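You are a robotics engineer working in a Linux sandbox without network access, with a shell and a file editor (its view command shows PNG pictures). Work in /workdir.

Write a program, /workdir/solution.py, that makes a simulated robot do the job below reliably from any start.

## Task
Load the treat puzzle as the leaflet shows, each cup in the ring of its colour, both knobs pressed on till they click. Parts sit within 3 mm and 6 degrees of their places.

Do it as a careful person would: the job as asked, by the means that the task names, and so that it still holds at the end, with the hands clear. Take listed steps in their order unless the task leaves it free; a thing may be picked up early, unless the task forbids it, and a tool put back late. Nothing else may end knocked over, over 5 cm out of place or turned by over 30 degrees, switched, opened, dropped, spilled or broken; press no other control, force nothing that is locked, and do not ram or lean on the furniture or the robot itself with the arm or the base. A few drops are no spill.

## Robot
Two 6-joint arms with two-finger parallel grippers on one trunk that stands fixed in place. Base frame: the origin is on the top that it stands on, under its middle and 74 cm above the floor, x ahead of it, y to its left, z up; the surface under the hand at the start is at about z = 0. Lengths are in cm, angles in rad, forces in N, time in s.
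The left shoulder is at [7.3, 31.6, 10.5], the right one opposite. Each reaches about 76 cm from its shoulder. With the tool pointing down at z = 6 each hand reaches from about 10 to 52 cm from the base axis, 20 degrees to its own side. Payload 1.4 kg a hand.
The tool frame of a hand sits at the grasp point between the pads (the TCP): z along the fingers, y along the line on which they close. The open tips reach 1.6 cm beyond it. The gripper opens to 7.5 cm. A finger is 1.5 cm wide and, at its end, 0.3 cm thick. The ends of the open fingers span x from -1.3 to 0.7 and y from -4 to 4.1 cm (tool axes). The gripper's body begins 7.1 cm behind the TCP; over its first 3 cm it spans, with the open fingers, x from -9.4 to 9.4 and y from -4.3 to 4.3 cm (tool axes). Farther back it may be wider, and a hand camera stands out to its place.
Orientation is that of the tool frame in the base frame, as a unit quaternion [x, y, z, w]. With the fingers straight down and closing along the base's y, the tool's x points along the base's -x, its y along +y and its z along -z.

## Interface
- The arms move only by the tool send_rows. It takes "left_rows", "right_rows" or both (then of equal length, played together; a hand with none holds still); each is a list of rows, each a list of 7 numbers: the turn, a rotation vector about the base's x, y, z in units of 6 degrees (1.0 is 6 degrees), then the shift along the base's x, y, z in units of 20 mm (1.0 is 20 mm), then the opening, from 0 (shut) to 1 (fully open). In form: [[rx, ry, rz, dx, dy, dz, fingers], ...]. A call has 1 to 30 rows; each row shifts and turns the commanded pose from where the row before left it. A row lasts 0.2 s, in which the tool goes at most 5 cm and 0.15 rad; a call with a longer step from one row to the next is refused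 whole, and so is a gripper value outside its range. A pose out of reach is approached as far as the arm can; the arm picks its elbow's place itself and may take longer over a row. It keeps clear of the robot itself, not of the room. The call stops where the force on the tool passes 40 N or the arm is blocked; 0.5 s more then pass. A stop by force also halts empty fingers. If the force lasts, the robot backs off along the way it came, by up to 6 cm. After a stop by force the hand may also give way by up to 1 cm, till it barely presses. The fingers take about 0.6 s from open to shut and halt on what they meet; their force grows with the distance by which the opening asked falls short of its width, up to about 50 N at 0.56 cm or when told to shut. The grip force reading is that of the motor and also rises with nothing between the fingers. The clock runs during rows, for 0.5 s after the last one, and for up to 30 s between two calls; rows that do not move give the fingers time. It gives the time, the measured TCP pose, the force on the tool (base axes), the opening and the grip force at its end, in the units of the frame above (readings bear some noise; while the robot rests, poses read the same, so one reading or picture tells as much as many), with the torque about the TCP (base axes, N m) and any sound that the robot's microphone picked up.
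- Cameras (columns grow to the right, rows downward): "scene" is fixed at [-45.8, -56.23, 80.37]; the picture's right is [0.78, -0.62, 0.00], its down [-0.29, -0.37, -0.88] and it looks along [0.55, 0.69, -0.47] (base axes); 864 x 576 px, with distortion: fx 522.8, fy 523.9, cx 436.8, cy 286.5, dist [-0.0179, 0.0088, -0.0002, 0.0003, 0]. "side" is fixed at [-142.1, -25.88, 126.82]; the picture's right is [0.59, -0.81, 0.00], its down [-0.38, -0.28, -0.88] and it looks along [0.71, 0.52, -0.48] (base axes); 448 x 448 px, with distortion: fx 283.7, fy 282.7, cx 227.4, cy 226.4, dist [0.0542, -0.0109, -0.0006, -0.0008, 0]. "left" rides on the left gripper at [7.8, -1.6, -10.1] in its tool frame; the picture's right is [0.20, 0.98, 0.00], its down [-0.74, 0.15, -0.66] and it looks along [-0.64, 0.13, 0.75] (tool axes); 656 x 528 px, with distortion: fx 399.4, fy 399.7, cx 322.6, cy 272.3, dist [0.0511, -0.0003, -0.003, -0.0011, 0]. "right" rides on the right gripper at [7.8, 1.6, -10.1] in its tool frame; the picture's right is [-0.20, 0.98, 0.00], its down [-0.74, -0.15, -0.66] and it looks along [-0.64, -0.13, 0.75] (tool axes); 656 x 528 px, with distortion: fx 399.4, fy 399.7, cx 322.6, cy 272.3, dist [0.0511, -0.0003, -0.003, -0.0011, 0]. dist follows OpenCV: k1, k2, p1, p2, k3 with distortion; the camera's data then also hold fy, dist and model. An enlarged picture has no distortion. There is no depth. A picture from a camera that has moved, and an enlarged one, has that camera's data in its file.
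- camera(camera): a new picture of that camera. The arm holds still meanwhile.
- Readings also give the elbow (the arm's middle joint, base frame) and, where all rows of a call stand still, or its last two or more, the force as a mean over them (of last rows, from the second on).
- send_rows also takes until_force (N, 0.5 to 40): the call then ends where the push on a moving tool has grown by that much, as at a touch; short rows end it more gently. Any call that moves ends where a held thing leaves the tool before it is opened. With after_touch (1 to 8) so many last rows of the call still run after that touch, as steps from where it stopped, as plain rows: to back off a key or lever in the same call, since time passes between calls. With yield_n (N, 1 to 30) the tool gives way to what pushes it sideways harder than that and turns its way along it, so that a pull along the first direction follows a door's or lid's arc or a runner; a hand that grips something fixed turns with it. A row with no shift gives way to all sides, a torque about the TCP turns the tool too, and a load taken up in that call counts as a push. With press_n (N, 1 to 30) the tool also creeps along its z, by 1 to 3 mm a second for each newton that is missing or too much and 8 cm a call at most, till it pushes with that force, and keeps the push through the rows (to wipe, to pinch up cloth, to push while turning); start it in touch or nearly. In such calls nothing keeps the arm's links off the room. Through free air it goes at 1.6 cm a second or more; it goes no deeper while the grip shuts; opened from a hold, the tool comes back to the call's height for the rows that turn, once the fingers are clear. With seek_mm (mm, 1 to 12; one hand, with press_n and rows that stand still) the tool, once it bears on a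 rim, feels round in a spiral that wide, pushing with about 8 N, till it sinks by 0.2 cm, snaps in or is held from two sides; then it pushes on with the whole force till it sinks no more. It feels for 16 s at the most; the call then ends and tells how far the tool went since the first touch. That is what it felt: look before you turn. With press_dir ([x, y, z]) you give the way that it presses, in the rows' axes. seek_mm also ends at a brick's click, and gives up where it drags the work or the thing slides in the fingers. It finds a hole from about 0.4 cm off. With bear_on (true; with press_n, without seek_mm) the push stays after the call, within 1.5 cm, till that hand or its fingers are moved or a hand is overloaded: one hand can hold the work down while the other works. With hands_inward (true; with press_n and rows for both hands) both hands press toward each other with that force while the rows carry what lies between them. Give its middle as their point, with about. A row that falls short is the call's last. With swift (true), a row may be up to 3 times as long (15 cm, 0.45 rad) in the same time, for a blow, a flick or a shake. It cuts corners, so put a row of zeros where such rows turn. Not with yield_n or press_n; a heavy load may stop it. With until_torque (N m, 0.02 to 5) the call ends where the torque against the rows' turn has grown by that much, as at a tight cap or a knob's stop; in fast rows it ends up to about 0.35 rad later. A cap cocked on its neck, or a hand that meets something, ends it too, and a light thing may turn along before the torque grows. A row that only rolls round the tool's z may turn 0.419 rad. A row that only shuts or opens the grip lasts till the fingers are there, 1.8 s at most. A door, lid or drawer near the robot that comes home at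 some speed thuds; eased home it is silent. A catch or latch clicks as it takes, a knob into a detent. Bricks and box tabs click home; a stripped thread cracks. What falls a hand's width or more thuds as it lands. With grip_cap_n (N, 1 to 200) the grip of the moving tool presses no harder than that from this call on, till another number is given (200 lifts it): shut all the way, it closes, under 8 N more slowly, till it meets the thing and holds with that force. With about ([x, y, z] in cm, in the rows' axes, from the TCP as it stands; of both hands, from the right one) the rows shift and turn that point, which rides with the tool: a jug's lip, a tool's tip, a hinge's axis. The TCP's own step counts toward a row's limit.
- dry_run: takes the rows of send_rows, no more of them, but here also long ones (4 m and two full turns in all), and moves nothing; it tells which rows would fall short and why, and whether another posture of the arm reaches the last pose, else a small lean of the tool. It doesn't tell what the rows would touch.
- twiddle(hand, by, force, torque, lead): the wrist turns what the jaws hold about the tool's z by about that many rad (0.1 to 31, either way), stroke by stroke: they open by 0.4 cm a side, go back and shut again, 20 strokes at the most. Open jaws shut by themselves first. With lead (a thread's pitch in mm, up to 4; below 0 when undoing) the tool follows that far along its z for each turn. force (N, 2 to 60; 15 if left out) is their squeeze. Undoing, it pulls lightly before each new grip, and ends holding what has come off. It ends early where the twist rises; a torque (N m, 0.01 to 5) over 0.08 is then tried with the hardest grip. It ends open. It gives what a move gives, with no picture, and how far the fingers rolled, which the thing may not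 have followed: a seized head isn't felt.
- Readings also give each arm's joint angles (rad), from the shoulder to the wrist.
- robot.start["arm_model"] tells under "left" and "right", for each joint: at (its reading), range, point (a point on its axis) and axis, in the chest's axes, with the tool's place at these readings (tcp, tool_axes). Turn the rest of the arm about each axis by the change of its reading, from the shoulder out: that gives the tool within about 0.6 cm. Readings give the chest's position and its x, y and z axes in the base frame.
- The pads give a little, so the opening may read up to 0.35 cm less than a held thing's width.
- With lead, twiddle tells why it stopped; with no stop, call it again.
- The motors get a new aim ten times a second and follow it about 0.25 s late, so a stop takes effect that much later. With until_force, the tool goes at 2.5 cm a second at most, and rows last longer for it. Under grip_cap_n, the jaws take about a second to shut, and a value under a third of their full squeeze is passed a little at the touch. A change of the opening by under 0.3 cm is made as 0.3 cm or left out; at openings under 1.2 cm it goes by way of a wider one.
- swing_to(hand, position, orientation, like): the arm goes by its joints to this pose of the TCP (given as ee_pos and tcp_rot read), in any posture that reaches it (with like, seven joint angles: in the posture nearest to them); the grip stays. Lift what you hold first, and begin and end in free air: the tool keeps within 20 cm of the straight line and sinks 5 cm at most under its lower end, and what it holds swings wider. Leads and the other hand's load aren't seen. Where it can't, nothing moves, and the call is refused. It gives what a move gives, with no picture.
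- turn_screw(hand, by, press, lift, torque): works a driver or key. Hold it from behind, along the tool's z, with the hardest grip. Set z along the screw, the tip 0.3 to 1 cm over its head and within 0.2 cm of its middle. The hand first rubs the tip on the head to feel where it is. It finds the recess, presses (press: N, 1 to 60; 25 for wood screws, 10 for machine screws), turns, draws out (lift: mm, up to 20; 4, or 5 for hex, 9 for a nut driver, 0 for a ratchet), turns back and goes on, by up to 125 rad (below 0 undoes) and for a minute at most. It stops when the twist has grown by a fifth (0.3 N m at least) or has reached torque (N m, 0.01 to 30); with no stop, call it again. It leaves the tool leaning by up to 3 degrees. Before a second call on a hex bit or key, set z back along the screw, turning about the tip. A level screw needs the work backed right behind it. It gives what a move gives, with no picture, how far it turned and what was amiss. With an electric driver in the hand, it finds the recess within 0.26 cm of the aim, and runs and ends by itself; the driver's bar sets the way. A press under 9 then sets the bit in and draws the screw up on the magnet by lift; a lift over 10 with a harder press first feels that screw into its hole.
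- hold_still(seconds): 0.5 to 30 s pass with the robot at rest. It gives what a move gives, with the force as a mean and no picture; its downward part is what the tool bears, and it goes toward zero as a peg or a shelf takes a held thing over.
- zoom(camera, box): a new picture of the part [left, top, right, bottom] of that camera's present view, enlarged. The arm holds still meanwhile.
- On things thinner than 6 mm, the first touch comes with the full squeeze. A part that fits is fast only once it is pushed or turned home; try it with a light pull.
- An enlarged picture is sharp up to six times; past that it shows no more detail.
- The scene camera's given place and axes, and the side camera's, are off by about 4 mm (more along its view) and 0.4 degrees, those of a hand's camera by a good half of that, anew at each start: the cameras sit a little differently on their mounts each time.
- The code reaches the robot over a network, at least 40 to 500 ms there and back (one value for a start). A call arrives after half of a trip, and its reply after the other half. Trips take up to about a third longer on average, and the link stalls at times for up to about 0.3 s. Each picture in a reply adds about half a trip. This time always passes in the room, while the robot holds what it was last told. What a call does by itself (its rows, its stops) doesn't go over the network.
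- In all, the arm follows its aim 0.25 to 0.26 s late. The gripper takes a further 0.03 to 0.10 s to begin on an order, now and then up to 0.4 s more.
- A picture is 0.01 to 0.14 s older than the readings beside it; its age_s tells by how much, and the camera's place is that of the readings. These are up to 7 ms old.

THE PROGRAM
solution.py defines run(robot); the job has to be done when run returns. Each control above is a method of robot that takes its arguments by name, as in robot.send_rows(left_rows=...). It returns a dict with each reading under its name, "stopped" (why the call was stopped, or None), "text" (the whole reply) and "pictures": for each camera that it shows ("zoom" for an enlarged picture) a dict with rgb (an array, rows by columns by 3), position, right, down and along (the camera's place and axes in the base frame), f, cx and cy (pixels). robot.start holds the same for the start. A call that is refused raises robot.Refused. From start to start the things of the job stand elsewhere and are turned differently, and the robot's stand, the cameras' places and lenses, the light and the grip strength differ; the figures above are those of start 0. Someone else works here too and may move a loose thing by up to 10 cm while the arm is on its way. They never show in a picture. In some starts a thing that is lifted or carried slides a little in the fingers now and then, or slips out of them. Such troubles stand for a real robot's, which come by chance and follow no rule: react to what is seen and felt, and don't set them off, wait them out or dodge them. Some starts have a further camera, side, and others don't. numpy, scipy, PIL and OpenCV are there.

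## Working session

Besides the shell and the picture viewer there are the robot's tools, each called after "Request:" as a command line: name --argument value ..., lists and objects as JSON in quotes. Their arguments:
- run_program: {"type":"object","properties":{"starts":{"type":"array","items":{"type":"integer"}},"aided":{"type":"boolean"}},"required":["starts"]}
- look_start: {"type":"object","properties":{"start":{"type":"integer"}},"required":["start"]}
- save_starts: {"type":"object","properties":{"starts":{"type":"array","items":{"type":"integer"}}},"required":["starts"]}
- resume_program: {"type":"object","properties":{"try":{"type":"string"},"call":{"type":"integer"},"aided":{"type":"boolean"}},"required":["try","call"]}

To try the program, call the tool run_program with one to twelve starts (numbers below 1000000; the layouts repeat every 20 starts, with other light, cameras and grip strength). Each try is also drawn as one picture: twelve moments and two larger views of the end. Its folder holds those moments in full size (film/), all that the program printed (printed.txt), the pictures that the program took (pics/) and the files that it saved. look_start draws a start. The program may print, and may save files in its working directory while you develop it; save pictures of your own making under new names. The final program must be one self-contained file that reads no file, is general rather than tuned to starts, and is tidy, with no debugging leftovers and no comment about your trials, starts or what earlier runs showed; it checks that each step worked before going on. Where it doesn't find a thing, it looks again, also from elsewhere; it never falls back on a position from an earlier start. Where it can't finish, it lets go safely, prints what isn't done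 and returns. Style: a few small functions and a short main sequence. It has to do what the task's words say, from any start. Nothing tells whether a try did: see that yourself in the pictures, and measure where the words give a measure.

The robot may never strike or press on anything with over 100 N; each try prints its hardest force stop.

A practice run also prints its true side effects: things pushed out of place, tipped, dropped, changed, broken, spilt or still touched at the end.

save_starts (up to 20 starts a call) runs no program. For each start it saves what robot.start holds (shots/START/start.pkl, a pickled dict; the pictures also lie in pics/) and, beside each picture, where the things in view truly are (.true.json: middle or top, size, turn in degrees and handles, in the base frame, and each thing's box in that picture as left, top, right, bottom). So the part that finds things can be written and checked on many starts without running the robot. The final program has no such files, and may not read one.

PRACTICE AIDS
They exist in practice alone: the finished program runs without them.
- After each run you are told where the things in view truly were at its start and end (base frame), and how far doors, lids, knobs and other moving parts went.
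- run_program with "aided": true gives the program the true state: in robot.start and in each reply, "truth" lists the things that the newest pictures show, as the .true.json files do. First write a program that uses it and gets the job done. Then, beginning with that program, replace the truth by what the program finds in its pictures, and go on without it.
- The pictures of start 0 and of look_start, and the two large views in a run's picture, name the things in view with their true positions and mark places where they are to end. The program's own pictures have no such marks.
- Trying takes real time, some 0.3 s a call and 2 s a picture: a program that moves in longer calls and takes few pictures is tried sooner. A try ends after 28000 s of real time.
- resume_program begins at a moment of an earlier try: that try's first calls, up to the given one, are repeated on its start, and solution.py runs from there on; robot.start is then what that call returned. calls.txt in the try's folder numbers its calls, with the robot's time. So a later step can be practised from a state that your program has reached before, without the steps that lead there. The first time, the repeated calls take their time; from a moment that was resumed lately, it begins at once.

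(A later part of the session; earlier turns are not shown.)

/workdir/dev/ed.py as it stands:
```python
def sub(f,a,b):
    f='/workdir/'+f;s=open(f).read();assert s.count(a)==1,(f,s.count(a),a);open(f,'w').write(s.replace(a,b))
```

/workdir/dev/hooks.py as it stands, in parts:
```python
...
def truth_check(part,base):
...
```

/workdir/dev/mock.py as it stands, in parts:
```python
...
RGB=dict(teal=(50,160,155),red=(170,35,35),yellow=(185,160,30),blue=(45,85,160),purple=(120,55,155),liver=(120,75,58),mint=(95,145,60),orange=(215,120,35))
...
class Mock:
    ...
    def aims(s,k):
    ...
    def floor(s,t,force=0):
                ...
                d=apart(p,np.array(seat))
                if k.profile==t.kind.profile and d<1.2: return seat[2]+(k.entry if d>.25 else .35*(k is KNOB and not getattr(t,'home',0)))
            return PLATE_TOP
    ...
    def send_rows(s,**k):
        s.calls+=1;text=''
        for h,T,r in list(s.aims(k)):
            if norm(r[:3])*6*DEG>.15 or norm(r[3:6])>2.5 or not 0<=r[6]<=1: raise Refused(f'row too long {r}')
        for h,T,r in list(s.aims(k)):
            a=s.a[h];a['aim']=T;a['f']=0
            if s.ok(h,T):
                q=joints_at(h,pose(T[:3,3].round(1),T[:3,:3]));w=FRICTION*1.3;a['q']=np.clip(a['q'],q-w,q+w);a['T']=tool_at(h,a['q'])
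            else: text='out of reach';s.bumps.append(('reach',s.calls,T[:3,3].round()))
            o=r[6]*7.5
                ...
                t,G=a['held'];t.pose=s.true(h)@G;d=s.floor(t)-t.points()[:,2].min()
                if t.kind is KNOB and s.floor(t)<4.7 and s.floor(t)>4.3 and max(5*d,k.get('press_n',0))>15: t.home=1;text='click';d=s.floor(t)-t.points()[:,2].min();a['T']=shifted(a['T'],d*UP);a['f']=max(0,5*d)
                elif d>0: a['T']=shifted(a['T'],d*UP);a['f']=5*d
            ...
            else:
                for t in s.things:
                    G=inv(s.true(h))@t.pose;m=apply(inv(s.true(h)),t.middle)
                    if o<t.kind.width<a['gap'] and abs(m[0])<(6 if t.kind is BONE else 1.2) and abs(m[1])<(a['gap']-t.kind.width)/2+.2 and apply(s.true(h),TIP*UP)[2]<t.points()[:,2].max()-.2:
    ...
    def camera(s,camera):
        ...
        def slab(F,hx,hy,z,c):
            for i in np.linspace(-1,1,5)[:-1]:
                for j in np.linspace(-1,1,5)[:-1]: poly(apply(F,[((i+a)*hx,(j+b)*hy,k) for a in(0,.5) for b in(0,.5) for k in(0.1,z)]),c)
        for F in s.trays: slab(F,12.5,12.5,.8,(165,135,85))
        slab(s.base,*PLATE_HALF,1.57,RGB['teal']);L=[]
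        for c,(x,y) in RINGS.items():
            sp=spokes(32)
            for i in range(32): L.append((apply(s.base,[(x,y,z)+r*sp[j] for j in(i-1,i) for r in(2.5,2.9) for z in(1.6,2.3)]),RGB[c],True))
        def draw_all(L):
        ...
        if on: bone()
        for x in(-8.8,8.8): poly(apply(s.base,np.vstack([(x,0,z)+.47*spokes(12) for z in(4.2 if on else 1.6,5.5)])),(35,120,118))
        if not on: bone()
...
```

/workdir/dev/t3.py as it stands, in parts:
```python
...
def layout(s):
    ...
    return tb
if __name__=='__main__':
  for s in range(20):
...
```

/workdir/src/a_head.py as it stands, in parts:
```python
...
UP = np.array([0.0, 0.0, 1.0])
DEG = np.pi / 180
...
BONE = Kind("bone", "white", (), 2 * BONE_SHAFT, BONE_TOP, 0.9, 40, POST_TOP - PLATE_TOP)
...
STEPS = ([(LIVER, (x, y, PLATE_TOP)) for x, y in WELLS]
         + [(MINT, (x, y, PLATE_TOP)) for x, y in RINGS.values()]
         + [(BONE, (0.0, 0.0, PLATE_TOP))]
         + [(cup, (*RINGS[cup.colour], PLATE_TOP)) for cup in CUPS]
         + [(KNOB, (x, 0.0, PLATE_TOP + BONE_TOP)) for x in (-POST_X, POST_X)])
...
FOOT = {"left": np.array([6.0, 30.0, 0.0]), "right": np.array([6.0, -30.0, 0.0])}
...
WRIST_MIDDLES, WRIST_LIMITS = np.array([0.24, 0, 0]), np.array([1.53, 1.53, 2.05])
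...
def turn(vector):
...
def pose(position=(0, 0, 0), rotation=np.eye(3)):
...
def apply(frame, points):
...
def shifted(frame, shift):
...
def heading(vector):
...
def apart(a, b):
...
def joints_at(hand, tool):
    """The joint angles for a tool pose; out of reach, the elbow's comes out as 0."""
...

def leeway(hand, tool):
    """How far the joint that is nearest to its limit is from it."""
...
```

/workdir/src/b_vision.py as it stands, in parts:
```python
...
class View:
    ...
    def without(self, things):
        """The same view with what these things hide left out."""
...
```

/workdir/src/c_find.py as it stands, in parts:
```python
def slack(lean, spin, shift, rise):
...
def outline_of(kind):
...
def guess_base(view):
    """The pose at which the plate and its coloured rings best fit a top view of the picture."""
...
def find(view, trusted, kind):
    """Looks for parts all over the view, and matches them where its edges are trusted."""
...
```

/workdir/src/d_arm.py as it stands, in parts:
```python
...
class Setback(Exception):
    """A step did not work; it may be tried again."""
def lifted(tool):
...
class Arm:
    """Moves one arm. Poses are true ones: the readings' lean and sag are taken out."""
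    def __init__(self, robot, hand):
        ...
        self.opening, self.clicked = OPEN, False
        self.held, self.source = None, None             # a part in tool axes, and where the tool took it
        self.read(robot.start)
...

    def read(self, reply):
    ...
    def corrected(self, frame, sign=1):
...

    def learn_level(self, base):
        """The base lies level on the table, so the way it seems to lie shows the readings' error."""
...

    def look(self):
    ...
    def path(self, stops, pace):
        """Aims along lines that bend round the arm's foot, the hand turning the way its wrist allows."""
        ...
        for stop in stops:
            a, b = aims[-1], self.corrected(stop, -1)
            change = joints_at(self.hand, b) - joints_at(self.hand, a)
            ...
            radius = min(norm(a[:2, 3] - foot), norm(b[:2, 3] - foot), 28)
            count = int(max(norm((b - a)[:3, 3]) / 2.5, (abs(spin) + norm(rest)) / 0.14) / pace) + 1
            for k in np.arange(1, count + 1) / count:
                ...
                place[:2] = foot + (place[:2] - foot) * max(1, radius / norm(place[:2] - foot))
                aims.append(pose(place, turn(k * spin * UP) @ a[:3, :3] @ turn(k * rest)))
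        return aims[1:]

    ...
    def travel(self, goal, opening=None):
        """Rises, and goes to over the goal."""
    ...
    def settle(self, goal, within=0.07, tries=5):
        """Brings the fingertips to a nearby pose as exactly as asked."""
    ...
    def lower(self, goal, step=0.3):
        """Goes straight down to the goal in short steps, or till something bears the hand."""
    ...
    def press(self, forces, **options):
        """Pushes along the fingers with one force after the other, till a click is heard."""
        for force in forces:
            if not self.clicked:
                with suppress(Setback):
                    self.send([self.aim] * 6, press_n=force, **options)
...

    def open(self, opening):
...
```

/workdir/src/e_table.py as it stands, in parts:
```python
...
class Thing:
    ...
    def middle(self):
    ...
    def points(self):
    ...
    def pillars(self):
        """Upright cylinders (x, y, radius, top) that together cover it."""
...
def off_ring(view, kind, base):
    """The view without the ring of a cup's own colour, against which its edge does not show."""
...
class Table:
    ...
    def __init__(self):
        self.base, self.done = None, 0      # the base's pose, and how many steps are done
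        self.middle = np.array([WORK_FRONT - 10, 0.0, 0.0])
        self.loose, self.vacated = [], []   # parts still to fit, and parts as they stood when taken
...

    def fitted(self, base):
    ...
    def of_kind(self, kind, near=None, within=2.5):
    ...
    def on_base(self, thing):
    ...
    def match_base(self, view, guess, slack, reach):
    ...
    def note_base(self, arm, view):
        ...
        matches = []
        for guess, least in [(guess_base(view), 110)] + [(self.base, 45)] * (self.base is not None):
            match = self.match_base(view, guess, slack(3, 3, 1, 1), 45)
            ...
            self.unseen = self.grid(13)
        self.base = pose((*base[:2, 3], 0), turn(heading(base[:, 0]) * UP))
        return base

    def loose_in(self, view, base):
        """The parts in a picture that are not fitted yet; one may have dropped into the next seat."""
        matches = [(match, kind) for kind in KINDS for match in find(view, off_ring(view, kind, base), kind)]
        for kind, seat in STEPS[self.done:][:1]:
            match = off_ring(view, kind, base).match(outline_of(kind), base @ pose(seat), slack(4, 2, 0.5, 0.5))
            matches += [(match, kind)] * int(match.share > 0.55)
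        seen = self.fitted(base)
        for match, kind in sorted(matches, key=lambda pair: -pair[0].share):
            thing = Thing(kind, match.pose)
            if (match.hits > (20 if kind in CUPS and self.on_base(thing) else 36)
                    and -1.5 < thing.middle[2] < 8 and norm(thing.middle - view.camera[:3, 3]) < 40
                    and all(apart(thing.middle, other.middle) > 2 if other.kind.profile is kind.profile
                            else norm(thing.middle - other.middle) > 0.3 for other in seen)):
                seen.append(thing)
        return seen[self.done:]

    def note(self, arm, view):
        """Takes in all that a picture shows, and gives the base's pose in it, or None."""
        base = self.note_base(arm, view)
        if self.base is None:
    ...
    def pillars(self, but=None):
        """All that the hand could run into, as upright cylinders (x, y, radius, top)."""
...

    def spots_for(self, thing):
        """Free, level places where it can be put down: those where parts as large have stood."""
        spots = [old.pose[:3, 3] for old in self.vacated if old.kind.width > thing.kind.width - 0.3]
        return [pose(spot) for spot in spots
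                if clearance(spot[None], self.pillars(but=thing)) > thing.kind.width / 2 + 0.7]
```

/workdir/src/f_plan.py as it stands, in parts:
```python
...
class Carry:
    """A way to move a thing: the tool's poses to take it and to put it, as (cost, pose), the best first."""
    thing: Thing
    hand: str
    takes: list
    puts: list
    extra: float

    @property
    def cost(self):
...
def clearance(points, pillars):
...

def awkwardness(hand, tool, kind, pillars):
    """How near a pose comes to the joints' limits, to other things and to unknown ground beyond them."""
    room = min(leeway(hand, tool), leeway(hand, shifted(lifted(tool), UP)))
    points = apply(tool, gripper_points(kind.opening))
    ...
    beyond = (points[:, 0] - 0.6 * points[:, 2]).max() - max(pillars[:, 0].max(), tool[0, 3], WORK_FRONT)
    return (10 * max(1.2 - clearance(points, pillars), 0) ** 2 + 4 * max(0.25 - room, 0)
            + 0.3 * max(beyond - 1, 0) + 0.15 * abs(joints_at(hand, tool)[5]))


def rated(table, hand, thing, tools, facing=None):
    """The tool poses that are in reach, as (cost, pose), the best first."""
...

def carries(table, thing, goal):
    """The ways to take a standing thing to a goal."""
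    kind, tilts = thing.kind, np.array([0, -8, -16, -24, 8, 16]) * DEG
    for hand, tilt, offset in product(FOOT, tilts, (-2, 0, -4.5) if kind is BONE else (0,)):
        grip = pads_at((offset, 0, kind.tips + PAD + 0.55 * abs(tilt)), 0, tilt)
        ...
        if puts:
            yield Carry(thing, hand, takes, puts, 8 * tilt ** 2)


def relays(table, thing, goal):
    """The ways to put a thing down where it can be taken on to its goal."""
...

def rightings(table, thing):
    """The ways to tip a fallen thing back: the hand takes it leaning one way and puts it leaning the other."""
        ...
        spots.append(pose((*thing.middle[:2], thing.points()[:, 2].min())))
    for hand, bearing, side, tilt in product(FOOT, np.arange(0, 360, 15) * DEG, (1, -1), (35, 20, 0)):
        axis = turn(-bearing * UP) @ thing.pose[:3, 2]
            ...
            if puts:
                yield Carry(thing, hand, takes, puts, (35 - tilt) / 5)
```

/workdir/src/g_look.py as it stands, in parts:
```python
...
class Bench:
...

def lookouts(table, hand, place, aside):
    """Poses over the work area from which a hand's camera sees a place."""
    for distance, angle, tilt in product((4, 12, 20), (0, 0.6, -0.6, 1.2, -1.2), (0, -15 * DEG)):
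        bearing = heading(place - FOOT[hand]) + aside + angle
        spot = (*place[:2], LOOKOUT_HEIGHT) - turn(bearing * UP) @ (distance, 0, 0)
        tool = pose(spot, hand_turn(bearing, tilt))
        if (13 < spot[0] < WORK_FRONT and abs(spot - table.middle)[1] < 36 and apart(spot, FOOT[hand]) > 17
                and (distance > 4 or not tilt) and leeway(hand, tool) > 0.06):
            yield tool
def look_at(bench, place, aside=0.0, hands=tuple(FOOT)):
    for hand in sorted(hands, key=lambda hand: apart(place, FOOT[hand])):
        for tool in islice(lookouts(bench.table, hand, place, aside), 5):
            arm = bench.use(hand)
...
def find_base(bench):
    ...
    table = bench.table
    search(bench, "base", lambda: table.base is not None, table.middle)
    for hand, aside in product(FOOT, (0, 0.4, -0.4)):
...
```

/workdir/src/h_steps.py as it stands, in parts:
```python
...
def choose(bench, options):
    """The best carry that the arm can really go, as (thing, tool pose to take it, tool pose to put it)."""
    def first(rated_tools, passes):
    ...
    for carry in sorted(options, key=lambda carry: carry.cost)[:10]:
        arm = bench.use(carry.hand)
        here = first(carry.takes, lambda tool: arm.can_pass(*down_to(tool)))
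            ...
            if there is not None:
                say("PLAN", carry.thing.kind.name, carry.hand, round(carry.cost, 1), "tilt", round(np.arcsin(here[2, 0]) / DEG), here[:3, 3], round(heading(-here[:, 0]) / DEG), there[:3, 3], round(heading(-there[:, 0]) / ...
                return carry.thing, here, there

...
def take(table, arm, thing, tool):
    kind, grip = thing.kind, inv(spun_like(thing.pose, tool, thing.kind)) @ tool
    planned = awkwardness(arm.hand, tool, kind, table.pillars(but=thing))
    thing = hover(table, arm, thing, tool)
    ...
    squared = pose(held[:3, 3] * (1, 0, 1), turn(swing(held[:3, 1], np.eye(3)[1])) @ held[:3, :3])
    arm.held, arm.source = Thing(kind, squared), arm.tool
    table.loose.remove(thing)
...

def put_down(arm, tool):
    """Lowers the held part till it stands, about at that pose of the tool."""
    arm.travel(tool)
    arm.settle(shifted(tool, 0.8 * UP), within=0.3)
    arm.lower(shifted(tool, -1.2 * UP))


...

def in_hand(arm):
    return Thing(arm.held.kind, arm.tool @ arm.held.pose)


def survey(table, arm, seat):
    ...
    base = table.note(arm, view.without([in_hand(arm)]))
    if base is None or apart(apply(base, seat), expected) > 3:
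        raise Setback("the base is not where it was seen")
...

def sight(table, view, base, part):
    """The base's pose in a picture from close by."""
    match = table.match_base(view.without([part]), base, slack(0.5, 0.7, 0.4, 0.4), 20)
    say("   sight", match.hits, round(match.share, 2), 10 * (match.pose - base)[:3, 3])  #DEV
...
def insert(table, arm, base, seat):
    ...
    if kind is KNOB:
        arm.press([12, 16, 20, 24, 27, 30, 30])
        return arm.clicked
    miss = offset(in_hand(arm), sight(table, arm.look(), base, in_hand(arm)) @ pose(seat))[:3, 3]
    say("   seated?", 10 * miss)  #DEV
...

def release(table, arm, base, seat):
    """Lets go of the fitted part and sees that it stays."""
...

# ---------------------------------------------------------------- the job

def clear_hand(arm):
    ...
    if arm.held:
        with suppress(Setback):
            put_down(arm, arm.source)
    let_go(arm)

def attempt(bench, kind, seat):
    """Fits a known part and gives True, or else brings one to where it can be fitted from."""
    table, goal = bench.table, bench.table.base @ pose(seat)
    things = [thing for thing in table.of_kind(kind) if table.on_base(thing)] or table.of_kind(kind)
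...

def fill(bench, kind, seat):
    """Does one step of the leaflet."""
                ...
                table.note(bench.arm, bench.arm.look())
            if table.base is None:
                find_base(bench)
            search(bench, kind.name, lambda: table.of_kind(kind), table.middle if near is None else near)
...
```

```bash
cd /workdir && python3 - <<'E'
import sys;sys.path.insert(0,'dev')
from ed import sub
T='src/e_table.py';D='src/d_arm.py';H='src/h_steps.py';G='src/g_look.py'
s=open(T).read();a=s.index("    def loose_in");b=s.index("    def note(self")
s=s[:a]+'''    def loose_in(self, view, base):
        """The parts in a picture that are not fitted yet; one may have dropped into the next seat."""
        kind, seat = STEPS[self.done]
        dropped = off_ring(view, kind, base).match(outline_of(kind), base @ pose(seat), slack(4, 2, 0.5, 0.5))
        matches = [(dropped, kind)] * int(dropped.share > 0.55)
        for kind in KINDS[KINDS.index(kind):]:
            matches += [(match, kind) for match in find(view, off_ring(view, kind, base), kind)]
        seen = []
        for match, kind in sorted(matches, key=lambda pair: -pair[0].share):
            thing = Thing(kind, match.pose)
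            distance = norm(thing.middle - view.camera[:3, 3])
            known = seen + [other for other in self.fitted(base) if other.kind is kind]
            if (match.hits > (20 if kind in CUPS and self.on_base(thing) else 36)
                    and -1.5 < thing.middle[2] < 8 and distance < 40
                    and all(norm(thing.middle - other.middle) > 0.06 * distance for other in known)):
                seen.append(thing)
        return seen

'''+s[b:]
open(T,'w').write(s)
sub(T,"(guess_base(view), 110)","(guess_base(view), 80)")
sub(T,"""        self.middle = np.array([WORK""","""        self.base_lost = True
        self.middle = np.array([WORK""")
sub(T,"""        self.base = pose((*base[:2, 3], 0), turn(heading(base[:, 0]) * UP))
""","""        self.base, self.base_lost = pose((*base[:2, 3], 0), turn(heading(base[:, 0]) * UP)), False
""")
sub(G,"lambda: table.base is not None","lambda: not table.base_lost")
sub(H,"if table.base is None:\n                find_base","if table.base_lost:\n                find_base")
sub(H,"""    if base is None or apart(""","""    table.base_lost = base is None
    if table.base_lost or apart(""")
sub(D,"self.held, self.source = None, None             # a part in tool axes, and where the tool took it","self.held, self.parking = None, None            # a part in tool axes, and the pose to put it down at")
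sub(D,"            if not self.clicked:\n","            if self.held and not self.clicked:\n")
s=open(H).read().replace('arm.source','arm.parking');a=s.index("def release");b=s.index("# ---------------------------------------------------------------- the job")
s=s[:a]+'''def confirm(table, arm, kind, seat):
    """Sees that the part has stayed in its seat."""
    view = arm.look()
    base = sight(table, view, table.base, Thing(kind, table.base @ pose(seat)), 3)
    match = off_ring(view, kind, base).match(outline_of(kind), base @ pose(seat), slack(0.5, 1, 0.3, 0.03), 8)
    say("RESULT", kind.name, 10 * (inv(base @ pose(seat)) @ match.pose)[:3, 3], match.hits, round(match.share, 2))  #DEV
    truth_check(Thing(kind, match.pose), base)  #DEV
    if match.share < 0.4 or apart(match.pose[:3, 3], apply(base, seat)) > 0.4:
        raise Setback(f"the {kind.name} has not stayed in its seat")


def fit(table, arm, seat, tool):
    kind = arm.held.kind
    for _ in range(2):
        arm.travel(tool)
        base = line_up(table, arm, survey(table, arm, seat), seat)
        if insert(table, arm, base, seat):
            let_go(arm)
            return None if kind is KNOB else confirm(table, arm, kind, seat)
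    raise Setback(f"the {kind.name} does not go in")


'''+s[b:]
open(H,'w').write(s)
sub(H,"""def sight(table, view, base, part):
    \"\"\"The base's pose in a picture from close by.\"\"\"
    match = table.match_base(view.without([part]), base, slack(0.5, 0.7, 0.4, 0.4), 20)""","""def sight(table, view, base, part, doubt=1):
    \"\"\"The base's pose in a picture from close by.\"\"\"
    match = table.match_base(view.without([part]), base, doubt * slack(0.5, 0.7, 0.4, 0.4), 20)""")
sub(H,"""def in_hand(arm):
""","""def in_hand(arm):
    if not arm.held:
        raise Setback("the part has slipped")
""")
sub(H,"""        arm.press([12, 16, 20, 24, 27, 30, 30])
        return arm.clicked
""","""        arm.press([12, 16, 20, 24, 27, 30, 30, 30])
        if not arm.clicked and offset(in_hand(arm), goal)[2, 3] < 0.4:
            raise Stuck("the knob is down but has not clicked")
        return arm.clicked
""")
M='dev/mock.py'
sub(M,"text='click'","text='heard: snap'")
sub(M,"s.floor(t)<4.7 and s.floor(t)>4.3","s.floor(t)<4.9 and s.floor(t)>4.5")
sub(M,".35*(k is KNOB",".25*(k is KNOB")
sub(M,"for z in(1.6,2.3)","for z in(1.8,2.52)")
sub(M,"1.57,RGB","1.77,RGB")
sub(M,"for k in(0.1,z)","for k in(0.38,z)")
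sub(M,"(4.2 if on else 1.6,5.5)","(4.4 if on else 1.8,5.5)")
sub(M,"text='out of reach';","text='hand out of reach';a['aim']=a['T'];")
E
cd dev; (python3 mock.py 0 1 2 3 & python3 mock.py 4 7 8 13; wait) 2>&1 | cut -c1-250
```

```text
Trying again: the knob does not go in
The puzzle is loaded.
4 missing ['knob'] calls 627 pics 130 bumps [] 30s
Trying again: the knob does not go in
Trying again: the knob does not go in
Trying again: the knob does not go in
The puzzle is loaded.
0 missing [] calls 769 pics 148 bumps [] 35s
Trying again: no way to take the bone
Trying again: no way to take the bone
Trying again: no way to take the bone
Trying again: no way to take the bone
Trying again: no way to take the bone
Trying again: no way to take the bone
Trying again: no way to take the bone
Trying again: no way to take the bone
Trying again: no way to take the bone
Trying again: no way to take the bone
Trying again: no way to take the bone
Trying again: no way to take the bone
Stopped: the bone could not be fitted. Not fitted: bone, red cup, yellow cup, blue cup, purple cup, knob, knob
7 missing ['bone', 'red cup', 'yellow cup', 'blue cup', 'purple cup', 'knob', 'knob'] calls 297 pics 75 bumps [] 23s
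Trying again: out of reach
Trying again: the fingers missed the bone
Trying again: the fingers missed the bone
Trying again: the fingers missed the bone
Trying again: the fingers missed the bone
Trying again: the fingers missed the bone
Trying again: the fingers missed the bone
Trying again: the fingers missed the bone
Trying again: something is in the hand's way
Trying again: the knob does not go in
Trying again: the knob does not go in
The puzzle is loaded.
1 missing [] calls 876 pics 180 bumps [('reach', 260, array([22., 13., 11.])), ('bump', 276, array([24., 13.,  5.])), ('bump', 277, array([24., 13.,  5.])), ('bump', 278, array([24., 12.,  7.]))] 44s
Trying again: the knob does not go in
Trying again: the knob does not go in
The puzzle is loaded.
8 missing ['knob'] calls 679 pics 136 bumps [] 34s
Trying again: out of reach
Trying again: out of reach
The puzzle is loaded.
2 missing ['knob'] calls 522 pics 119 bumps [('reach', 143, array([13.,  5.,  5.])), ('reach', 354, array([14.,  3., 11.]))] 29s
Trying again: no way to take the bone
Trying again: no way to take the bone
Trying again: no way to take the bone
Trying again: no way to take the bone
Trying again: no way to take the bone
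Trying again: no way to take the bone
Trying again: no way to take the bone
Trying again: no way to take the bone
Trying again: no way to take the bone
Trying again: no way to take the bone
Trying again: no way to take the bone
Trying again: no way to take the bone
Stopped: the bone could not be fitted. Not fitted: bone, red cup, yellow cup, blue cup, purple cup, knob, knob
13 missing ['bone', 'red cup', 'yellow cup', 'blue cup', 'purple cup', 'knob', 'knob'] calls 339 pics 73 bumps [] 23s
Trying again: the bone is not where it was seen
Trying again: the bone is not where it was seen
Trying again: out of reach
Trying again: out of reach
Trying again: out of reach
Trying again: the knob does not go in
Trying again: the knob does not go in
Trying again: the knob does not go in
Trying again: the knob does not go in
Trying again: the knob does not go in
The puzzle is loaded.
3 missing [] calls 1022 pics 183 bumps [('reach', 275, array([34., 16., 12.])), ('reach', 307, array([34., 16., 12.])), ('reach', 337, array([35., 17., 12.]))] 46s
```

```bash
cd /workdir/dev; grep -n -B2 -A45 'PLAN knob' /tmp/mock4.log | grep -v lower | cut -c1-140 | tail -50; grep -e 'PLAN bone' -e SETB /tmp/mock3.log /tmp/mock1.log | head -24; python3 -c "
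from t3 import *
for s in range(20):
    tb=layout(s);b=tb.of_kind(BONE)[0];tb.done=7;c=sorted(carries(tb,b,tb.base@pose(STEPS[7][1])),key=lambda c:c.cost)
    print(s,tb.base[:2,3].round(),round(heading(tb.base[:,0])/DEG),b.middle[:2],round(heading(b.pose[:,0])/DEG),len(c),[(x.hand[0],round(x.cost,1),round(np.arcsin(x.takes[0][1][2,0])/DEG),round(leeway(x.hand,x.takes[0][1]),2),round(leeway(x.hand,x.puts[0][1]),2)) for x in c[:1]])
" | sed 's/np.float64//g'
```

```text
347-#487    miss [ 0.5 -0.4 -0.2]
--
372-#522    seen left knob[20.2 51.7  0.8]
373:#524 PLAN knob left 0.3 tilt -8 [20.5 38.8  3.1] 30 [33.5  6.3  6.6] 21
374-#526    seen left knob[20.9 38.8  0.8] knob[21.  52.   0.9]
375-#530    pick [ 0.4  0.1 -0.3] 72 1.0
376-#532    pick [ 0.  -0.  -0.1] 72 1.0
377-#534    shut [0.6 0.4 0.8] 2.6999999999999997
378-#538    held [-0.1 -0.1  0.1] [ 0.  0. -0.] 41 41 1.0 
379-#538    base 92 0.67
380-#538    base 96 0.99
381-#538    seen left 
382-#540    sight 77 0.94 [ 0.2  0.1 -0.3]
383-#540    miss [ 1.  -1.2  4.3]
384-#543    sight 77 0.92 [-0.  -0.2 -0.1]
385-#543    miss [-0.2  0.4 -0.5]
393-#552    press 10 {'seek_mm': 5} [33.33, 6.56, 7.98] [0.  0.  8.3] False
394-#554    press 12 {} [33.16, 6.7, 7.99] [0.  0.  2.9] False
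395-#555    press 16 {} [33.16, 6.7, 7.99] [0.  0.  2.9] False
396-#556    press 20 {} [33.16, 6.7, 7.99] [0.  0.  2.9] False
397-#557    press 24 {} [33.16, 6.7, 7.99] [0.  0.  2.9] False
398-#558    press 27 {} [33.16, 6.7, 7.99] [0.  0.  2.9] False
399-#559    press 30 {} [33.16, 6.7, 7.99] [0.  0.  2.9] False
400-#560    press 30 {} [33.16, 6.7, 7.99] [0.  0.  2.9] False
401-#561    press 30 {} [33.16, 6.7, 7.99] [0.  0.  2.9] False
402-#565    held [-0. -0.  0.] [ 0.  0. -0.] 41 41 1.0 
403-#565    base 97 0.72
404-#565    base 99 0.99
405-#565    seen left 
406-#568    sight 78 0.92 [ 0.2  0.2 -0.3]
407-#568    miss [ 0.1 -1.1  5.2]
408-#571    sight 78 0.93 [0.1 0.1 0.1]
409-#571    miss [-0.1 -0.2  0.3]
418-#581    press 12 {} [33.67, 6.23, 6.94] [0.  0.  2.3] False
419-#582    press 16 {} [33.67, 6.23, 6.69] [0.  0.  1.1] True
420:#588 PLAN knob left -0.0 tilt 0 [21.  52.   3.1] 60 [36.5 23.7  6.6] -99
421-#590    seen left knob[20.2 51.8  0.8]
422-#593    pick [-0.1 -0.7 -0.5] 72 1.0
423-#595    pick [ 0.1 -0.1 -0.2] 72 1.0
424-#597    shut [-0.2 -0.2  0.1] 2.6999999999999997
425-#601    held [-0.1 -0.2  0.2] [ 0.1  0.  -0. ] 36 36 1.0 
426-#601    base 136 0.72
427-#601    base 100 0.61
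428-#601    seen left 
429-#603    sight 122 0.99 [ 0.2 -0.8  0. ]
430-#603    miss [-0.7  0.8  4.9]
431-#605    sight 121 1.0 [ 0.  -0.1 -0.1]
432-#605    miss [ 0.4 -0.1  0.1]
441-#615    press 12 {} [35.0, 23.95, 6.8] [0.  0.  3.5] False
442-#616    press 16 {} [35.0, 23.95, 6.55] [0.  0.  2.2] True
/tmp/mock3.log:#240 PLAN bone right 2.4 tilt -25 [ 38.5 -18.7   3.1] 87 [30.4 12.2  4.4] 89
/tmp/mock3.log:#242 SETBACK the bone is not where it was seen
/tmp/mock3.log:#251 PLAN bone right 3.2 tilt -24 [ 39.5 -20.    3.4] 89 [30.7 10.3  4.4] 90
/tmp/mock3.log:#253 SETBACK the bone is not where it was seen
/tmp/mock3.log:#262 PLAN bone right 4.2 tilt -16 [ 39.5 -19.8   3.4] 88 [30.7 10.3  4.4] 90
/tmp/mock3.log:#276 SETBACK out of reach
/tmp/mock3.log:#292 PLAN bone right 5.1 tilt -16 [ 39.2 -20.1   3.4] 89 [30.7 10.2  4.4] 90
/tmp/mock3.log:#308 SETBACK out of reach
/tmp/mock3.log:#324 PLAN bone right 6.2 tilt -16 [ 38.7 -20.2   3.4] 89 [30.6 10.2  4.4] 90
/tmp/mock3.log:#338 SETBACK out of reach
/tmp/mock3.log:#353 PLAN bone right 7.2 tilt -24 [ 38.6 -18.4   3.4] 89 [30.6 12.1  4.4] 90
/tmp/mock3.log:#571 SETBACK the knob does not go in
/tmp/mock3.log:#651 SETBACK the knob does not go in
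/tmp/mock3.log:#736 SETBACK the knob does not go in
/tmp/mock3.log:#856 SETBACK the knob does not go in
/tmp/mock3.log:#937 SETBACK the knob does not go in
/tmp/mock1.log:#228 PLAN bone right 2.5 tilt -16 [ 37.7 -17.2   3.6] 89 [21.4 12.4  4.4] -3
/tmp/mock1.log:#261 SETBACK out of reach
/tmp/mock1.log:#268 PLAN bone left 1.0 tilt 8 [24.  12.9  4.3] -3 [24.  12.9  4.4] -3
/tmp/mock1.log:#276 SETBACK the fingers missed the bone
/tmp/mock1.log:#283 PLAN bone right 1.9 tilt 16 [23.6 12.4  4.3] 178 [23.6 12.4  4.4] 177
/tmp/mock1.log:#291 SETBACK the fingers missed the bone
/tmp/mock1.log:#298 PLAN bone left 2.8 tilt -16 [23.5 12.9  4.4] -3 [23.6 13.   4.4] -3
/tmp/mock1.log:#307 SETBACK the fingers missed the bone
0 [31. 14.] -168 [ 38.4 -17.1] -90 3 [('r', (2.4), -24, (0.64), (0.29))]
1 [24. 13.] 178 [ 38.3 -14. ] -90 7 [('r', (1.6), 16, (0.26), (0.31))]
2 [21.  9.] -100 [ 37.3 -23.1] -98 10 [('r', (0.7), -8, (0.59), (0.37))]
3 [30. 14.] -90 [ 38.7 -16.1] -92 4 [('r', (1.9), -24, (0.66), (0.36))]
4 [34. 14.] 84 [ 39.6 -15.2] -85 2 [('r', (2.4), -24, (0.59), (0.29))]
5 [28. 13.] 12 [ 38.3 -14. ] -90 5 [('r', (1.9), -16, (0.62), (0.28))]
6 [34. 26.] -91 [38.3 -4. ] -90 7 [('l', (1.5), -16, (0.31), (0.54))]
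7 [29. 16.] 9 [ 39.5 -13.6] -93 1 [('r', (8.0), -24, (0.66), (0.27))]
8 [30.  7.] 1 [ 38.4 -22.1] -82 10 [('r', (1.2), -16, (0.54), (0.39))]
9 [22. 10.] -178 [ 39.1 -17.5] -88 18 [('r', (0.9), 8, (0.34), (0.22))]
10 [30. 10.] 18 [ 38.9 -21.8] -91 7 [('r', (1.2), -16, (0.59), (0.33))]
11 [22. 14.] 89 [ 39.4 -15.3] -83 8 [('r', (1.1), -16, (0.56), (0.33))]
12 [31.  4.] -94 [ 39.5 -24. ] -90 10 [('r', (0.9), -8, (0.54), (0.37))]
13 [27. 10.] -23 [ 39.  -19.8] -93 1 [('r', (4.8), 16, (0.25), (0.33))]
14 [24. 28.] -178 [39.3 -2.7] -87 7 [('l', (1.2), -16, (0.32), (0.58))]
15 [20. 10.] 11 [ 33.3 -19. ] -90 15 [('r', (1.0), -8, (0.61), (0.38))]
16 [30. -1.] 166 [ 37.9 -29.3] -80 18 [('r', (0.7), -8, (0.56), (0.47))]
17 [29. 16.] 5 [ 38.3 -14. ] -90 1 [('r', (1.9), 16, (0.26), (0.07))]
18 [33.  4.] -92 [ 38.3 -24. ] -90 10 [('r', (0.9), -16, (0.57), (0.43))]
19 [33. 13.] -89 [ 38.8 -15.2] -95 4 [('r', (2.0), -24, (0.67), (0.34))]
```

```bash
cd /workdir/dev; python3 -c "
from t3 import *
for s in (7,13,4):
    tb=layout(s);b=tb.of_kind(BONE)[0];tb.done=7;goal=tb.base@pose(STEPS[7][1]);print('layout',s)
    for h in FOOT:
      for off in(-4.5,0,4.5):
        o=''
        for tilt in np.array([-32,-24,-16,-8,0,8,16,24])*DEG:
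            g=pads_at((off,0,1.35+.55*abs(tilt)),0,tilt)
            f=lambda F:max(min(leeway(h,T),leeway(h,shifted(lifted(T),UP))) for T in all_round(F,g,BONE))
            o+=f' | {f(b.pose):5.2f} {f(goal):5.2f}'
        print(h[0],f'{off:4}',o)
"
```

```text
layout 7
l -4.5  |  0.16  0.53 | -0.11  0.48 | -0.15  0.41 | -0.16  0.34 | -0.24  0.26 | -0.32  0.18 | -0.35  0.09 | -0.34 -0.00
l    0  | -0.15  0.64 | -0.15  0.55 | -0.15  0.45 | -0.15  0.35 | -0.22  0.25 | -0.30  0.14 | -0.28  0.03 | -0.27 -0.05
l  4.5  | -0.15  0.72 | -0.15  0.59 | -0.15  0.47 | -0.15  0.35 | -0.19  0.22 | -0.23  0.09 | -0.21  0.09 | -0.19  0.18
r -4.5  |  0.40  0.20 |  0.36  0.09 |  0.31 -0.16 |  0.25 -0.22 |  0.18 -0.27 |  0.11 -0.19 |  0.07 -0.09 |  0.11 -0.08
r    0  |  0.47  0.10 |  0.40 -0.15 |  0.32 -0.15 |  0.23 -0.19 |  0.14 -0.25 |  0.14 -0.06 |  0.20 -0.01 |  0.25  0.02
r  4.5  |  0.51 -0.15 |  0.42 -0.15 |  0.31 -0.15 |  0.19 -0.16 |  0.20 -0.14 |  0.27  0.05 |  0.34  0.09 |  0.40  0.12
layout 13
l -4.5  | -0.15  0.54 | -0.15  0.59 | -0.15  0.48 | -0.15  0.37 | -0.21  0.26 | -0.29  0.14 | -0.38  0.03 | -0.42 -0.09
l    0  | -0.15  0.66 | -0.15  0.64 | -0.15  0.51 | -0.15  0.37 | -0.19  0.24 | -0.28  0.10 | -0.37 -0.04 | -0.37 -0.19
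l  4.5  | -0.15  0.74 | -0.15  0.67 | -0.15  0.51 | -0.15  0.34 | -0.17  0.18 | -0.26  0.01 | -0.31 -0.16 | -0.30 -0.36
r -4.5  |  0.28 -0.17 |  0.29 -0.11 |  0.28 -0.07 |  0.25 -0.05 |  0.22 -0.03 |  0.19  0.02 |  0.25  0.05 |  0.31  0.08
r    0  |  0.37 -0.06 |  0.34 -0.04 |  0.30 -0.04 |  0.25 -0.04 |  0.23 -0.03 |  0.29 -0.01 |  0.34  0.00 |  0.38 -0.00
r  4.5  |  0.45  0.02 |  0.39  0.01 |  0.32 -0.02 |  0.24 -0.04 |  0.24 -0.04 |  0.27 -0.06 |  0.30 -0.08 |  0.31 -0.11
layout 4
l -4.5  |  0.18  0.32 | -0.15  0.32 | -0.15  0.30 | -0.15  0.28 | -0.23  0.24 | -0.32  0.20 | -0.41  0.21 | -0.50  0.27
l    0  | -0.15  0.41 | -0.15  0.38 | -0.15  0.33 | -0.15  0.28 | -0.20  0.22 | -0.30  0.28 | -0.39  0.36 | -0.46  0.41
l  4.5  | -0.15  0.49 | -0.15  0.43 | -0.15  0.35 | -0.15  0.28 | -0.18  0.26 | -0.28  0.29 | -0.38  0.32 | -0.39  0.34
r -4.5  |  0.26  0.36 |  0.26  0.23 |  0.25  0.02 |  0.22 -0.17 |  0.19 -0.26 |  0.21 -0.35 |  0.27 -0.44 |  0.32 -0.53
r    0  |  0.34  0.21 |  0.31 -0.04 |  0.27 -0.15 |  0.22 -0.15 |  0.21 -0.23 |  0.27 -0.32 |  0.31 -0.42 |  0.35 -0.51
r  4.5  |  0.41 -0.15 |  0.35 -0.15 |  0.28 -0.15 |  0.20 -0.15 |  0.22 -0.20 |  0.25 -0.30 |  0.27 -0.40 |  0.29 -0.49
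```

```bash
cd /workdir && python3 - <<'E'
import sys;sys.path.insert(0,'dev')
from ed import sub
A='src/a_head.py';T='src/e_table.py';D='src/d_arm.py';H='src/h_steps.py';G='src/g_look.py';F='src/f_plan.py'
s=open(A).read();a=s.index("def leeway")
s=s[:a]+'''def in_reach(hand, tool):
    """The pose with the fingers leaning away from the arm's foot, if the stretched arm needs that."""
    outward = turn(turn(heading(tool[:3, 3] - FOOT[hand]) * UP) @ (0, -0.5 * DEG, 0))
    for _ in range(30):
        joints = joints_at(hand, tool)
        if joints[2] > 0.4 and joints[3] < WRIST_MIDDLES[0] + WRIST_LIMITS[0] - 0.05:
            break
        tool = pose(tool[:3, 3], outward @ tool[:3, :3])
    return tool


'''
open(A,'w').write(s)
sub(D,'''    def learn_level''','''    def leeway(self, tool):
        """How far the joint that is nearest to its limit is from it, in that pose."""
        joints = joints_at(self.hand, self.corrected(tool, -1))
        return min((joints[2] - 0.3) / 2, 2.8 - joints[2], *(WRIST_LIMITS - abs(joints[3:] - WRIST_MIDDLES)))

    def learn_level''')
sub(D,"a, b = aims[-1], self.corrected(stop, -1)","a, b = aims[-1], in_reach(self.hand, self.corrected(stop, -1))")
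sub(D,"aims.append(pose(place, turn(k * spin * UP) @ a[:3, :3] @ turn(k * rest)))","aims.append(in_reach(self.hand, pose(place, turn(k * spin * UP) @ a[:3, :3] @ turn(k * rest))))")
sub(D,"norm(rest)) / 0.14)","norm(rest)) / 0.12)")
sub(G,"def lookouts(table, hand, place, aside):","def lookouts(table, arm, place, aside):")
sub(G,"bearing = heading(place - FOOT[hand]) + aside","bearing = heading(place - FOOT[arm.hand]) + aside")
sub(G,"apart(spot, FOOT[hand]) > 17","apart(spot, FOOT[arm.hand]) > 17")
sub(G,"leeway(hand, tool) > 0.06","arm.leeway(tool) > 0.06")
sub(G,"lookouts(bench.table, hand,","lookouts(bench.table, bench.arms[hand],")
s=open(T).read();a=s.index("    def spots_for")
s=s[:a]+'''    def spots_for(self, thing):
        """Free, level poses in which it can be put down: where parts as wide have stood."""
        stood = self.vacated + [thing] * (thing.kind is BONE and not self.on_base(thing))
        spots = [old.pose @ pose((along, 0, 0)) for old in stood if old.kind.width > thing.kind.width - 0.3
                 for along in ((-6, -3, 0, 3, 6) if old.kind is BONE else (0,))]
        return [spot for spot in spots[:5 if thing.kind is BONE else 10]
                if clearance(Thing(thing.kind, spot).points(), self.pillars(but=thing)) > 0.7]


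'''
open(T,'w').write(s)
s=open(F).read()
s=s.replace("    hand: str\n","    arm: Arm\n").replace("    extra: float\n","    extra: float\n    direct: bool = True     # to its seat\n")
s=s.replace("awkwardness(hand,","awkwardness(arm,").replace("rated(table, hand,","rated(table, arm,").replace("Carry(thing, hand,","Carry(thing, arm,")
s=s.replace("carries(table,","carries(table, arms,").replace("relays(table,","relays(table, arms,").replace("rightings(table,","rightings(table, arms,")
s=s.replace("for hand, tilt, offset in product(FOOT,","for arm, tilt, offset in product(arms,").replace("for hand, bearing, side, tilt in product(FOOT,","for arm, bearing, side, tilt in product(arms,")
open(F,'w').write(s)
sub(F,"room = min(leeway(hand, tool), leeway(hand, shifted(lifted(tool), UP)))","room = min(arm.leeway(tool), arm.leeway(shifted(tool, 4.5 * UP)))")
sub(F,"4 * max(0.25 - room, 0)","30 * max(0.35 - room, 0) ** 2")
sub(F,"joints_at(hand, tool)[5]","joints_at(arm.hand, tool)[5]")
sub(F,"np.array([0, -8, -16, -24, 8, 16]) * DEG","np.array([0, -8, -16, -24, -31, 8, 16]) * DEG")
sub(F,"(-2, 0, -4.5) if","(-2.5, 0, -5, 3) if")
sub(F,"8 * tilt ** 2)","10 * tilt ** 2 + 0.02 * offset ** 2)")
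sub(F,"""            yield from (replace(carry, extra=carry.extra + min(onward)) for carry in carries(table, arms, thing, spot))""","""            for carry in carries(table, arms, thing, spot):
                yield replace(carry, extra=carry.extra + min(onward) + 1, direct=False)""")
sub(F,"(35 - tilt) / 5)","(35 - tilt) / 5, direct=False)")
s=open(H).read().replace("awkwardness(arm.hand,","awkwardness(arm,").replace("bench.use(carry.hand)","bench.use(carry.arm.hand)").replace("kind.name, carry.hand,","kind.name, carry.direct, arm.hand,").replace("return carry.thing, here, there","return carry, here, there").replace("as (thing, tool pose to take it, tool pose to put it)","with the tool's poses to take and to put")
a=s.index("    table, goal = bench.table, bench.table.base @ pose(seat)");b=s.index("def fill")
s=s[:a]+'''    table, arms, goal = bench.table, bench.arms.values(), bench.table.base @ pose(seat)
    things = [thing for thing in table.of_kind(kind) if table.on_base(thing)] or table.of_kind(kind)
    direct = [carry for thing in things if not thing.fallen for carry in carries(table, arms, thing, goal)]
    detours = (carry for thing in things
               for carry in (rightings(table, arms, thing) if thing.fallen else relays(table, arms, thing, goal)))
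    plan = choose(bench, [carry for carry in direct if carry.cost < 3]) or choose(bench, [*direct, *detours])
    if not plan:
        table.loose = [thing for thing in table.loose if thing not in things]
        raise Setback(f"no way to take the {kind.name}")
    carry, here, there = plan
    take(table, carry.arm, carry.thing, here)
    if carry.direct:
        fit(table, carry.arm, seat, there)
    else:
        carry.arm.parking = there
    return carry.direct


'''+s[b:]
open(H,'w').write(s)
s=open('dev/t3.py').read();s=s[:s.index("if __name__")]+'''
def arms(rng=None):
    o=[]
    for h in FOOT:
        a=Arm.__new__(Arm);a.hand=h;a.error=np.zeros(3) if rng is None else np.r_[rng.normal(size=2)*.04,-.5];o.append(a)
    return o
def best(tb,A,k,seat):
    goal=tb.base@pose(seat);c=[c for t in tb.of_kind(k) for c in carries(tb,A,t,goal)]
    if min([x.cost for x in c]+[9])>3: c+=[c for t in tb.of_kind(k) for c in relays(tb,A,t,goal)]
    return min(c,key=lambda c:c.cost,default=None)
def show(c): return 'NONE' if c is None else f"{c.arm.hand[0]}{c.cost:.1f}"+(f"t{np.degrees(np.arcsin(c.takes[0][1][2,0])):.0f}" if abs(c.takes[0][1][2,0])>.01 else '')+'R'*(not c.direct)
if __name__=='__main__':
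  for s in range(20):
    tb=layout(s);o='';t0=time.time();A=arms(np.random.default_rng(s))
    for k,seat in STEPS:
        if tb.of_kind(k):
            c=best(tb,A,k,seat);t=c.thing if c else tb.of_kind(k)[0];tb.loose.remove(t);tb.vacated.append(t)
            if not c or c.cost>1.5: o+=k.name[:2]+':'+show(c)+' '
        tb.done+=1
    print(s,o,f'{time.time()-t0:.0f}s')
'''
open('dev/t3.py','w').write(s)
E
cd dev; cat > t4.py <<'E'
from t3 import *
for yaw in(-23,0,20,70,110):
  print('yaw',yaw)
  for x in(26,30,34):
    o=''
    for y in(2,5,8,11,14,17,22):
        tb=layout(13);d=y-tb.base[1,3]
        for t in tb.loose: t.pose=shifted(t.pose,(0,d,0))
        tb.base=pose((x,y,0),turn(yaw*DEG*UP));tb.done=7;o+=f'{show(best(tb,arms(),*STEPS[7])):12}'
    print(' ',x,o)
E
(python3 t3.py > /tmp/t3.txt & python3 t4.py; wait; cat /tmp/t3.txt)
```

```text
yaw -23
  26 r0.6        r0.9        r1.5        r3.1        r5.2t-8R    r4.2t-8R    l2.7t-24    
  30 r0.8t8      r1.1t8      r2.0t8      r4.8t16     r5.2R       r4.1t-8R    l2.6t-24    
  34 r0.9t8      r1.5t8      r2.7t16     r8.6R       r5.2R       r4.1t-8R    l2.6t-24    
yaw 0
  26 r0.6t-8     r0.8t-8     r1.3t-16    r1.9t-16    r2.0t16     r4.3t-8R    l2.7t-24    
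  30 r0.7t-8     r1.1t-8     r1.4t-16    r2.6t-24    r2.9t16     r4.3t-8R    l2.7t-24    
  34 r1.0t-8     r1.3t-16    r2.2t-16    r3.6t-24    r4.1t16     r4.2t-8R    l2.6t-24    
yaw 20
  26 r0.5t-8     r0.6t-8     r1.0t-8     r1.4t-16    r2.4t-24    r3.8t-31    l2.8t-24    
  30 r0.5t-8     r0.8t-8     r1.2t-16    r2.1t-16    r3.0t-24    r4.3t-8R    l2.7t-24    
  34 r0.8t-8     r1.1t-16    r1.8t-16    r2.5t-24    r3.7t-31    r4.2t-8R    l2.7t-24    
yaw 70
  26 r0.5t-8     r0.5t-8     r0.8t-8     r1.1t-16    r2.0t-24    r2.5t-24    l3.1t-24    
  30 r0.5t-8     r0.7t-8     r1.0t-16    r1.6t-16    r2.2t-24    r3.2t-31    l2.9t-24    
  34 r0.7t-8     r1.1t-16    r1.6t-16    r2.2t-24    r3.2t-24    r3.8t-31    l2.9t-24    
yaw 110
  26 r0.6t-8     r0.7t-8     r1.1t-8     r1.4t-16    r2.4t-24    r3.6t-31    l2.8t-24    
  30 r0.7t-8     r1.0t-8     r1.3t-16    r2.3t-24    r3.4t-24    r4.2t-8R    l2.7t-24    
  34 r1.2t-8     r1.4t-16    r2.3t-16    r3.5t-24    r5.0t-31    r4.2t-8R    l2.8t-24    
0 bo:r3.6t-31 bl:r1.9t-24  8s
1 bo:r3.6t16  6s
2 re:r2.0t-24  5s
3 bo:r3.6t-24 re:l1.7t-24 pu:l2.1t-24  5s
4 bo:r3.4t-31  7s
5 bo:r2.4t-24 bl:r2.3t-24  4s
6  5s
7 bo:r4.9t-8R ye:r2.0t-24  6s
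8 bl:l1.6t-24  4s
9  5s
10 bl:r1.7t-16  5s
11 bo:r2.0t-16 pu:r2.3t-24  5s
12  4s
13 bo:r2.7  8s
14 mi:l1.6t-16 bo:l2.3t-16  5s
15 pu:r2.6t-24  5s
16 mi:l1.5t8 kn:l1.9t-16  3s
17 bo:r4.0t16 ye:r2.0t-24  6s
18 mi:l1.8t-16  7s
19 bo:r3.4t-31 re:r2.4t-8R pu:l2.3t-24  7s
```

```bash
cd /workdir && python3 - <<'E'
import sys;sys.path.insert(0,'dev')
from ed import sub
H='src/h_steps.py';M='dev/mock.py'
sub(H,'''def put_down(arm, tool):
    """Lowers the held part till it stands, about at that pose of the tool."""
    arm.travel(tool)
    arm.settle(shifted(tool, 0.8 * UP), within=0.3)
    arm.lower(shifted(tool, -1.2 * UP))
''','''def put_down(arm):
    """Lowers the held part till it stands: at its parking place, or as near to it as the arm gets."""
    with suppress(Setback):
        arm.travel(arm.parking)
        arm.settle(shifted(arm.parking, 0.8 * UP), within=0.3)
    if arm.held:
        with suppress(Setback):
            arm.lower(shifted(arm.tool, (TIP - arm.tool[2, 3]) * UP))
''')
sub(H,'''        with suppress(Setback):
            put_down(arm, arm.parking)
''','''        put_down(arm)
''')
sub(M,"                for t in s.things:\n                    G=","                for t in sorted(s.things,key=lambda t:-t.kind.width):\n                    G=")
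sub(M,"        s.calls+=1;text=''\n","""        s.calls+=1;text=''
        if 'seek_mm' in k:
            h='left' if 'left_rows' in k else 'right';a=s.a[h];t=a['held'][0];d=min([(apply(s.base,x)-t.middle)*(1,1,0) for kd,x in STEPS if kd is t.kind],key=norm)
            if norm(d)<.5: a['aim']=a['T']=shifted(a['T'],d-t.kind.entry*UP);a['q']=joints_at(h,a['T']);s.bumps.append(('seek',s.calls,round(norm(d),2)))
""")
E
cd dev; (python3 mock.py 0 1 2 3 17 & python3 mock.py 4 7 19 13 16; wait) 2>&1 | grep -v loaded | cut -c1-250
```

```text
Trying again: the base is not where it was seen
4 missing [] calls 545 pics 126 bumps [('seek', 461, np.float64(0.34)), ('seek', 531, np.float64(0.36))] 32s
0 missing [] calls 498 pics 118 bumps [('seek', 448, np.float64(0.31)), ('seek', 484, np.float64(0.32))] 33s
1 missing ['knob'] calls 459 pics 112 bumps [('seek', 411, np.float64(0.46))] 27s
7 missing ['knob'] calls 531 pics 124 bumps [('seek', 517, np.float64(0.38))] 33s
Trying again: the base is not where it was seen
Trying again: the base is not where it was seen
2 missing [] calls 530 pics 120 bumps [('seek', 448, np.float64(0.32)), ('seek', 516, np.float64(0.38))] 30s
19 missing [] calls 484 pics 119 bumps [('seek', 434, np.float64(0.38)), ('seek', 470, np.float64(0.42))] 30s
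Trying again: out of reach
Trying again: the base has moved
Trying again: the base is not where it was seen
Trying again: the base is not where it was seen
Trying again: the base is not where it was seen
Trying again: the base is not where it was seen
13 missing [] calls 658 pics 145 bumps [('reach', 343, array([  8., -10.,   3.])), ('seek', 479, np.float64(0.36)), ('seek', 644, np.float64(0.26))] 36s
Trying again: the bone is not where it was seen
Trying again: the bone is not where it was seen
Trying again: the bone is not where it was seen
Trying again: the base is not where it was seen
3 missing [] calls 594 pics 140 bumps [('seek', 511, np.float64(0.45)), ('seek', 580, np.float64(0.34))] 42s
Trying again: the base is not where it was seen
Trying again: the base is not where it was seen
16 missing ['knob'] calls 532 pics 125 bumps [('seek', 485, np.float64(0.28))] 31s
Trying again: the base is not where it was seen
17 missing [] calls 508 pics 116 bumps [('seek', 427, np.float64(0.37))] 30s
```

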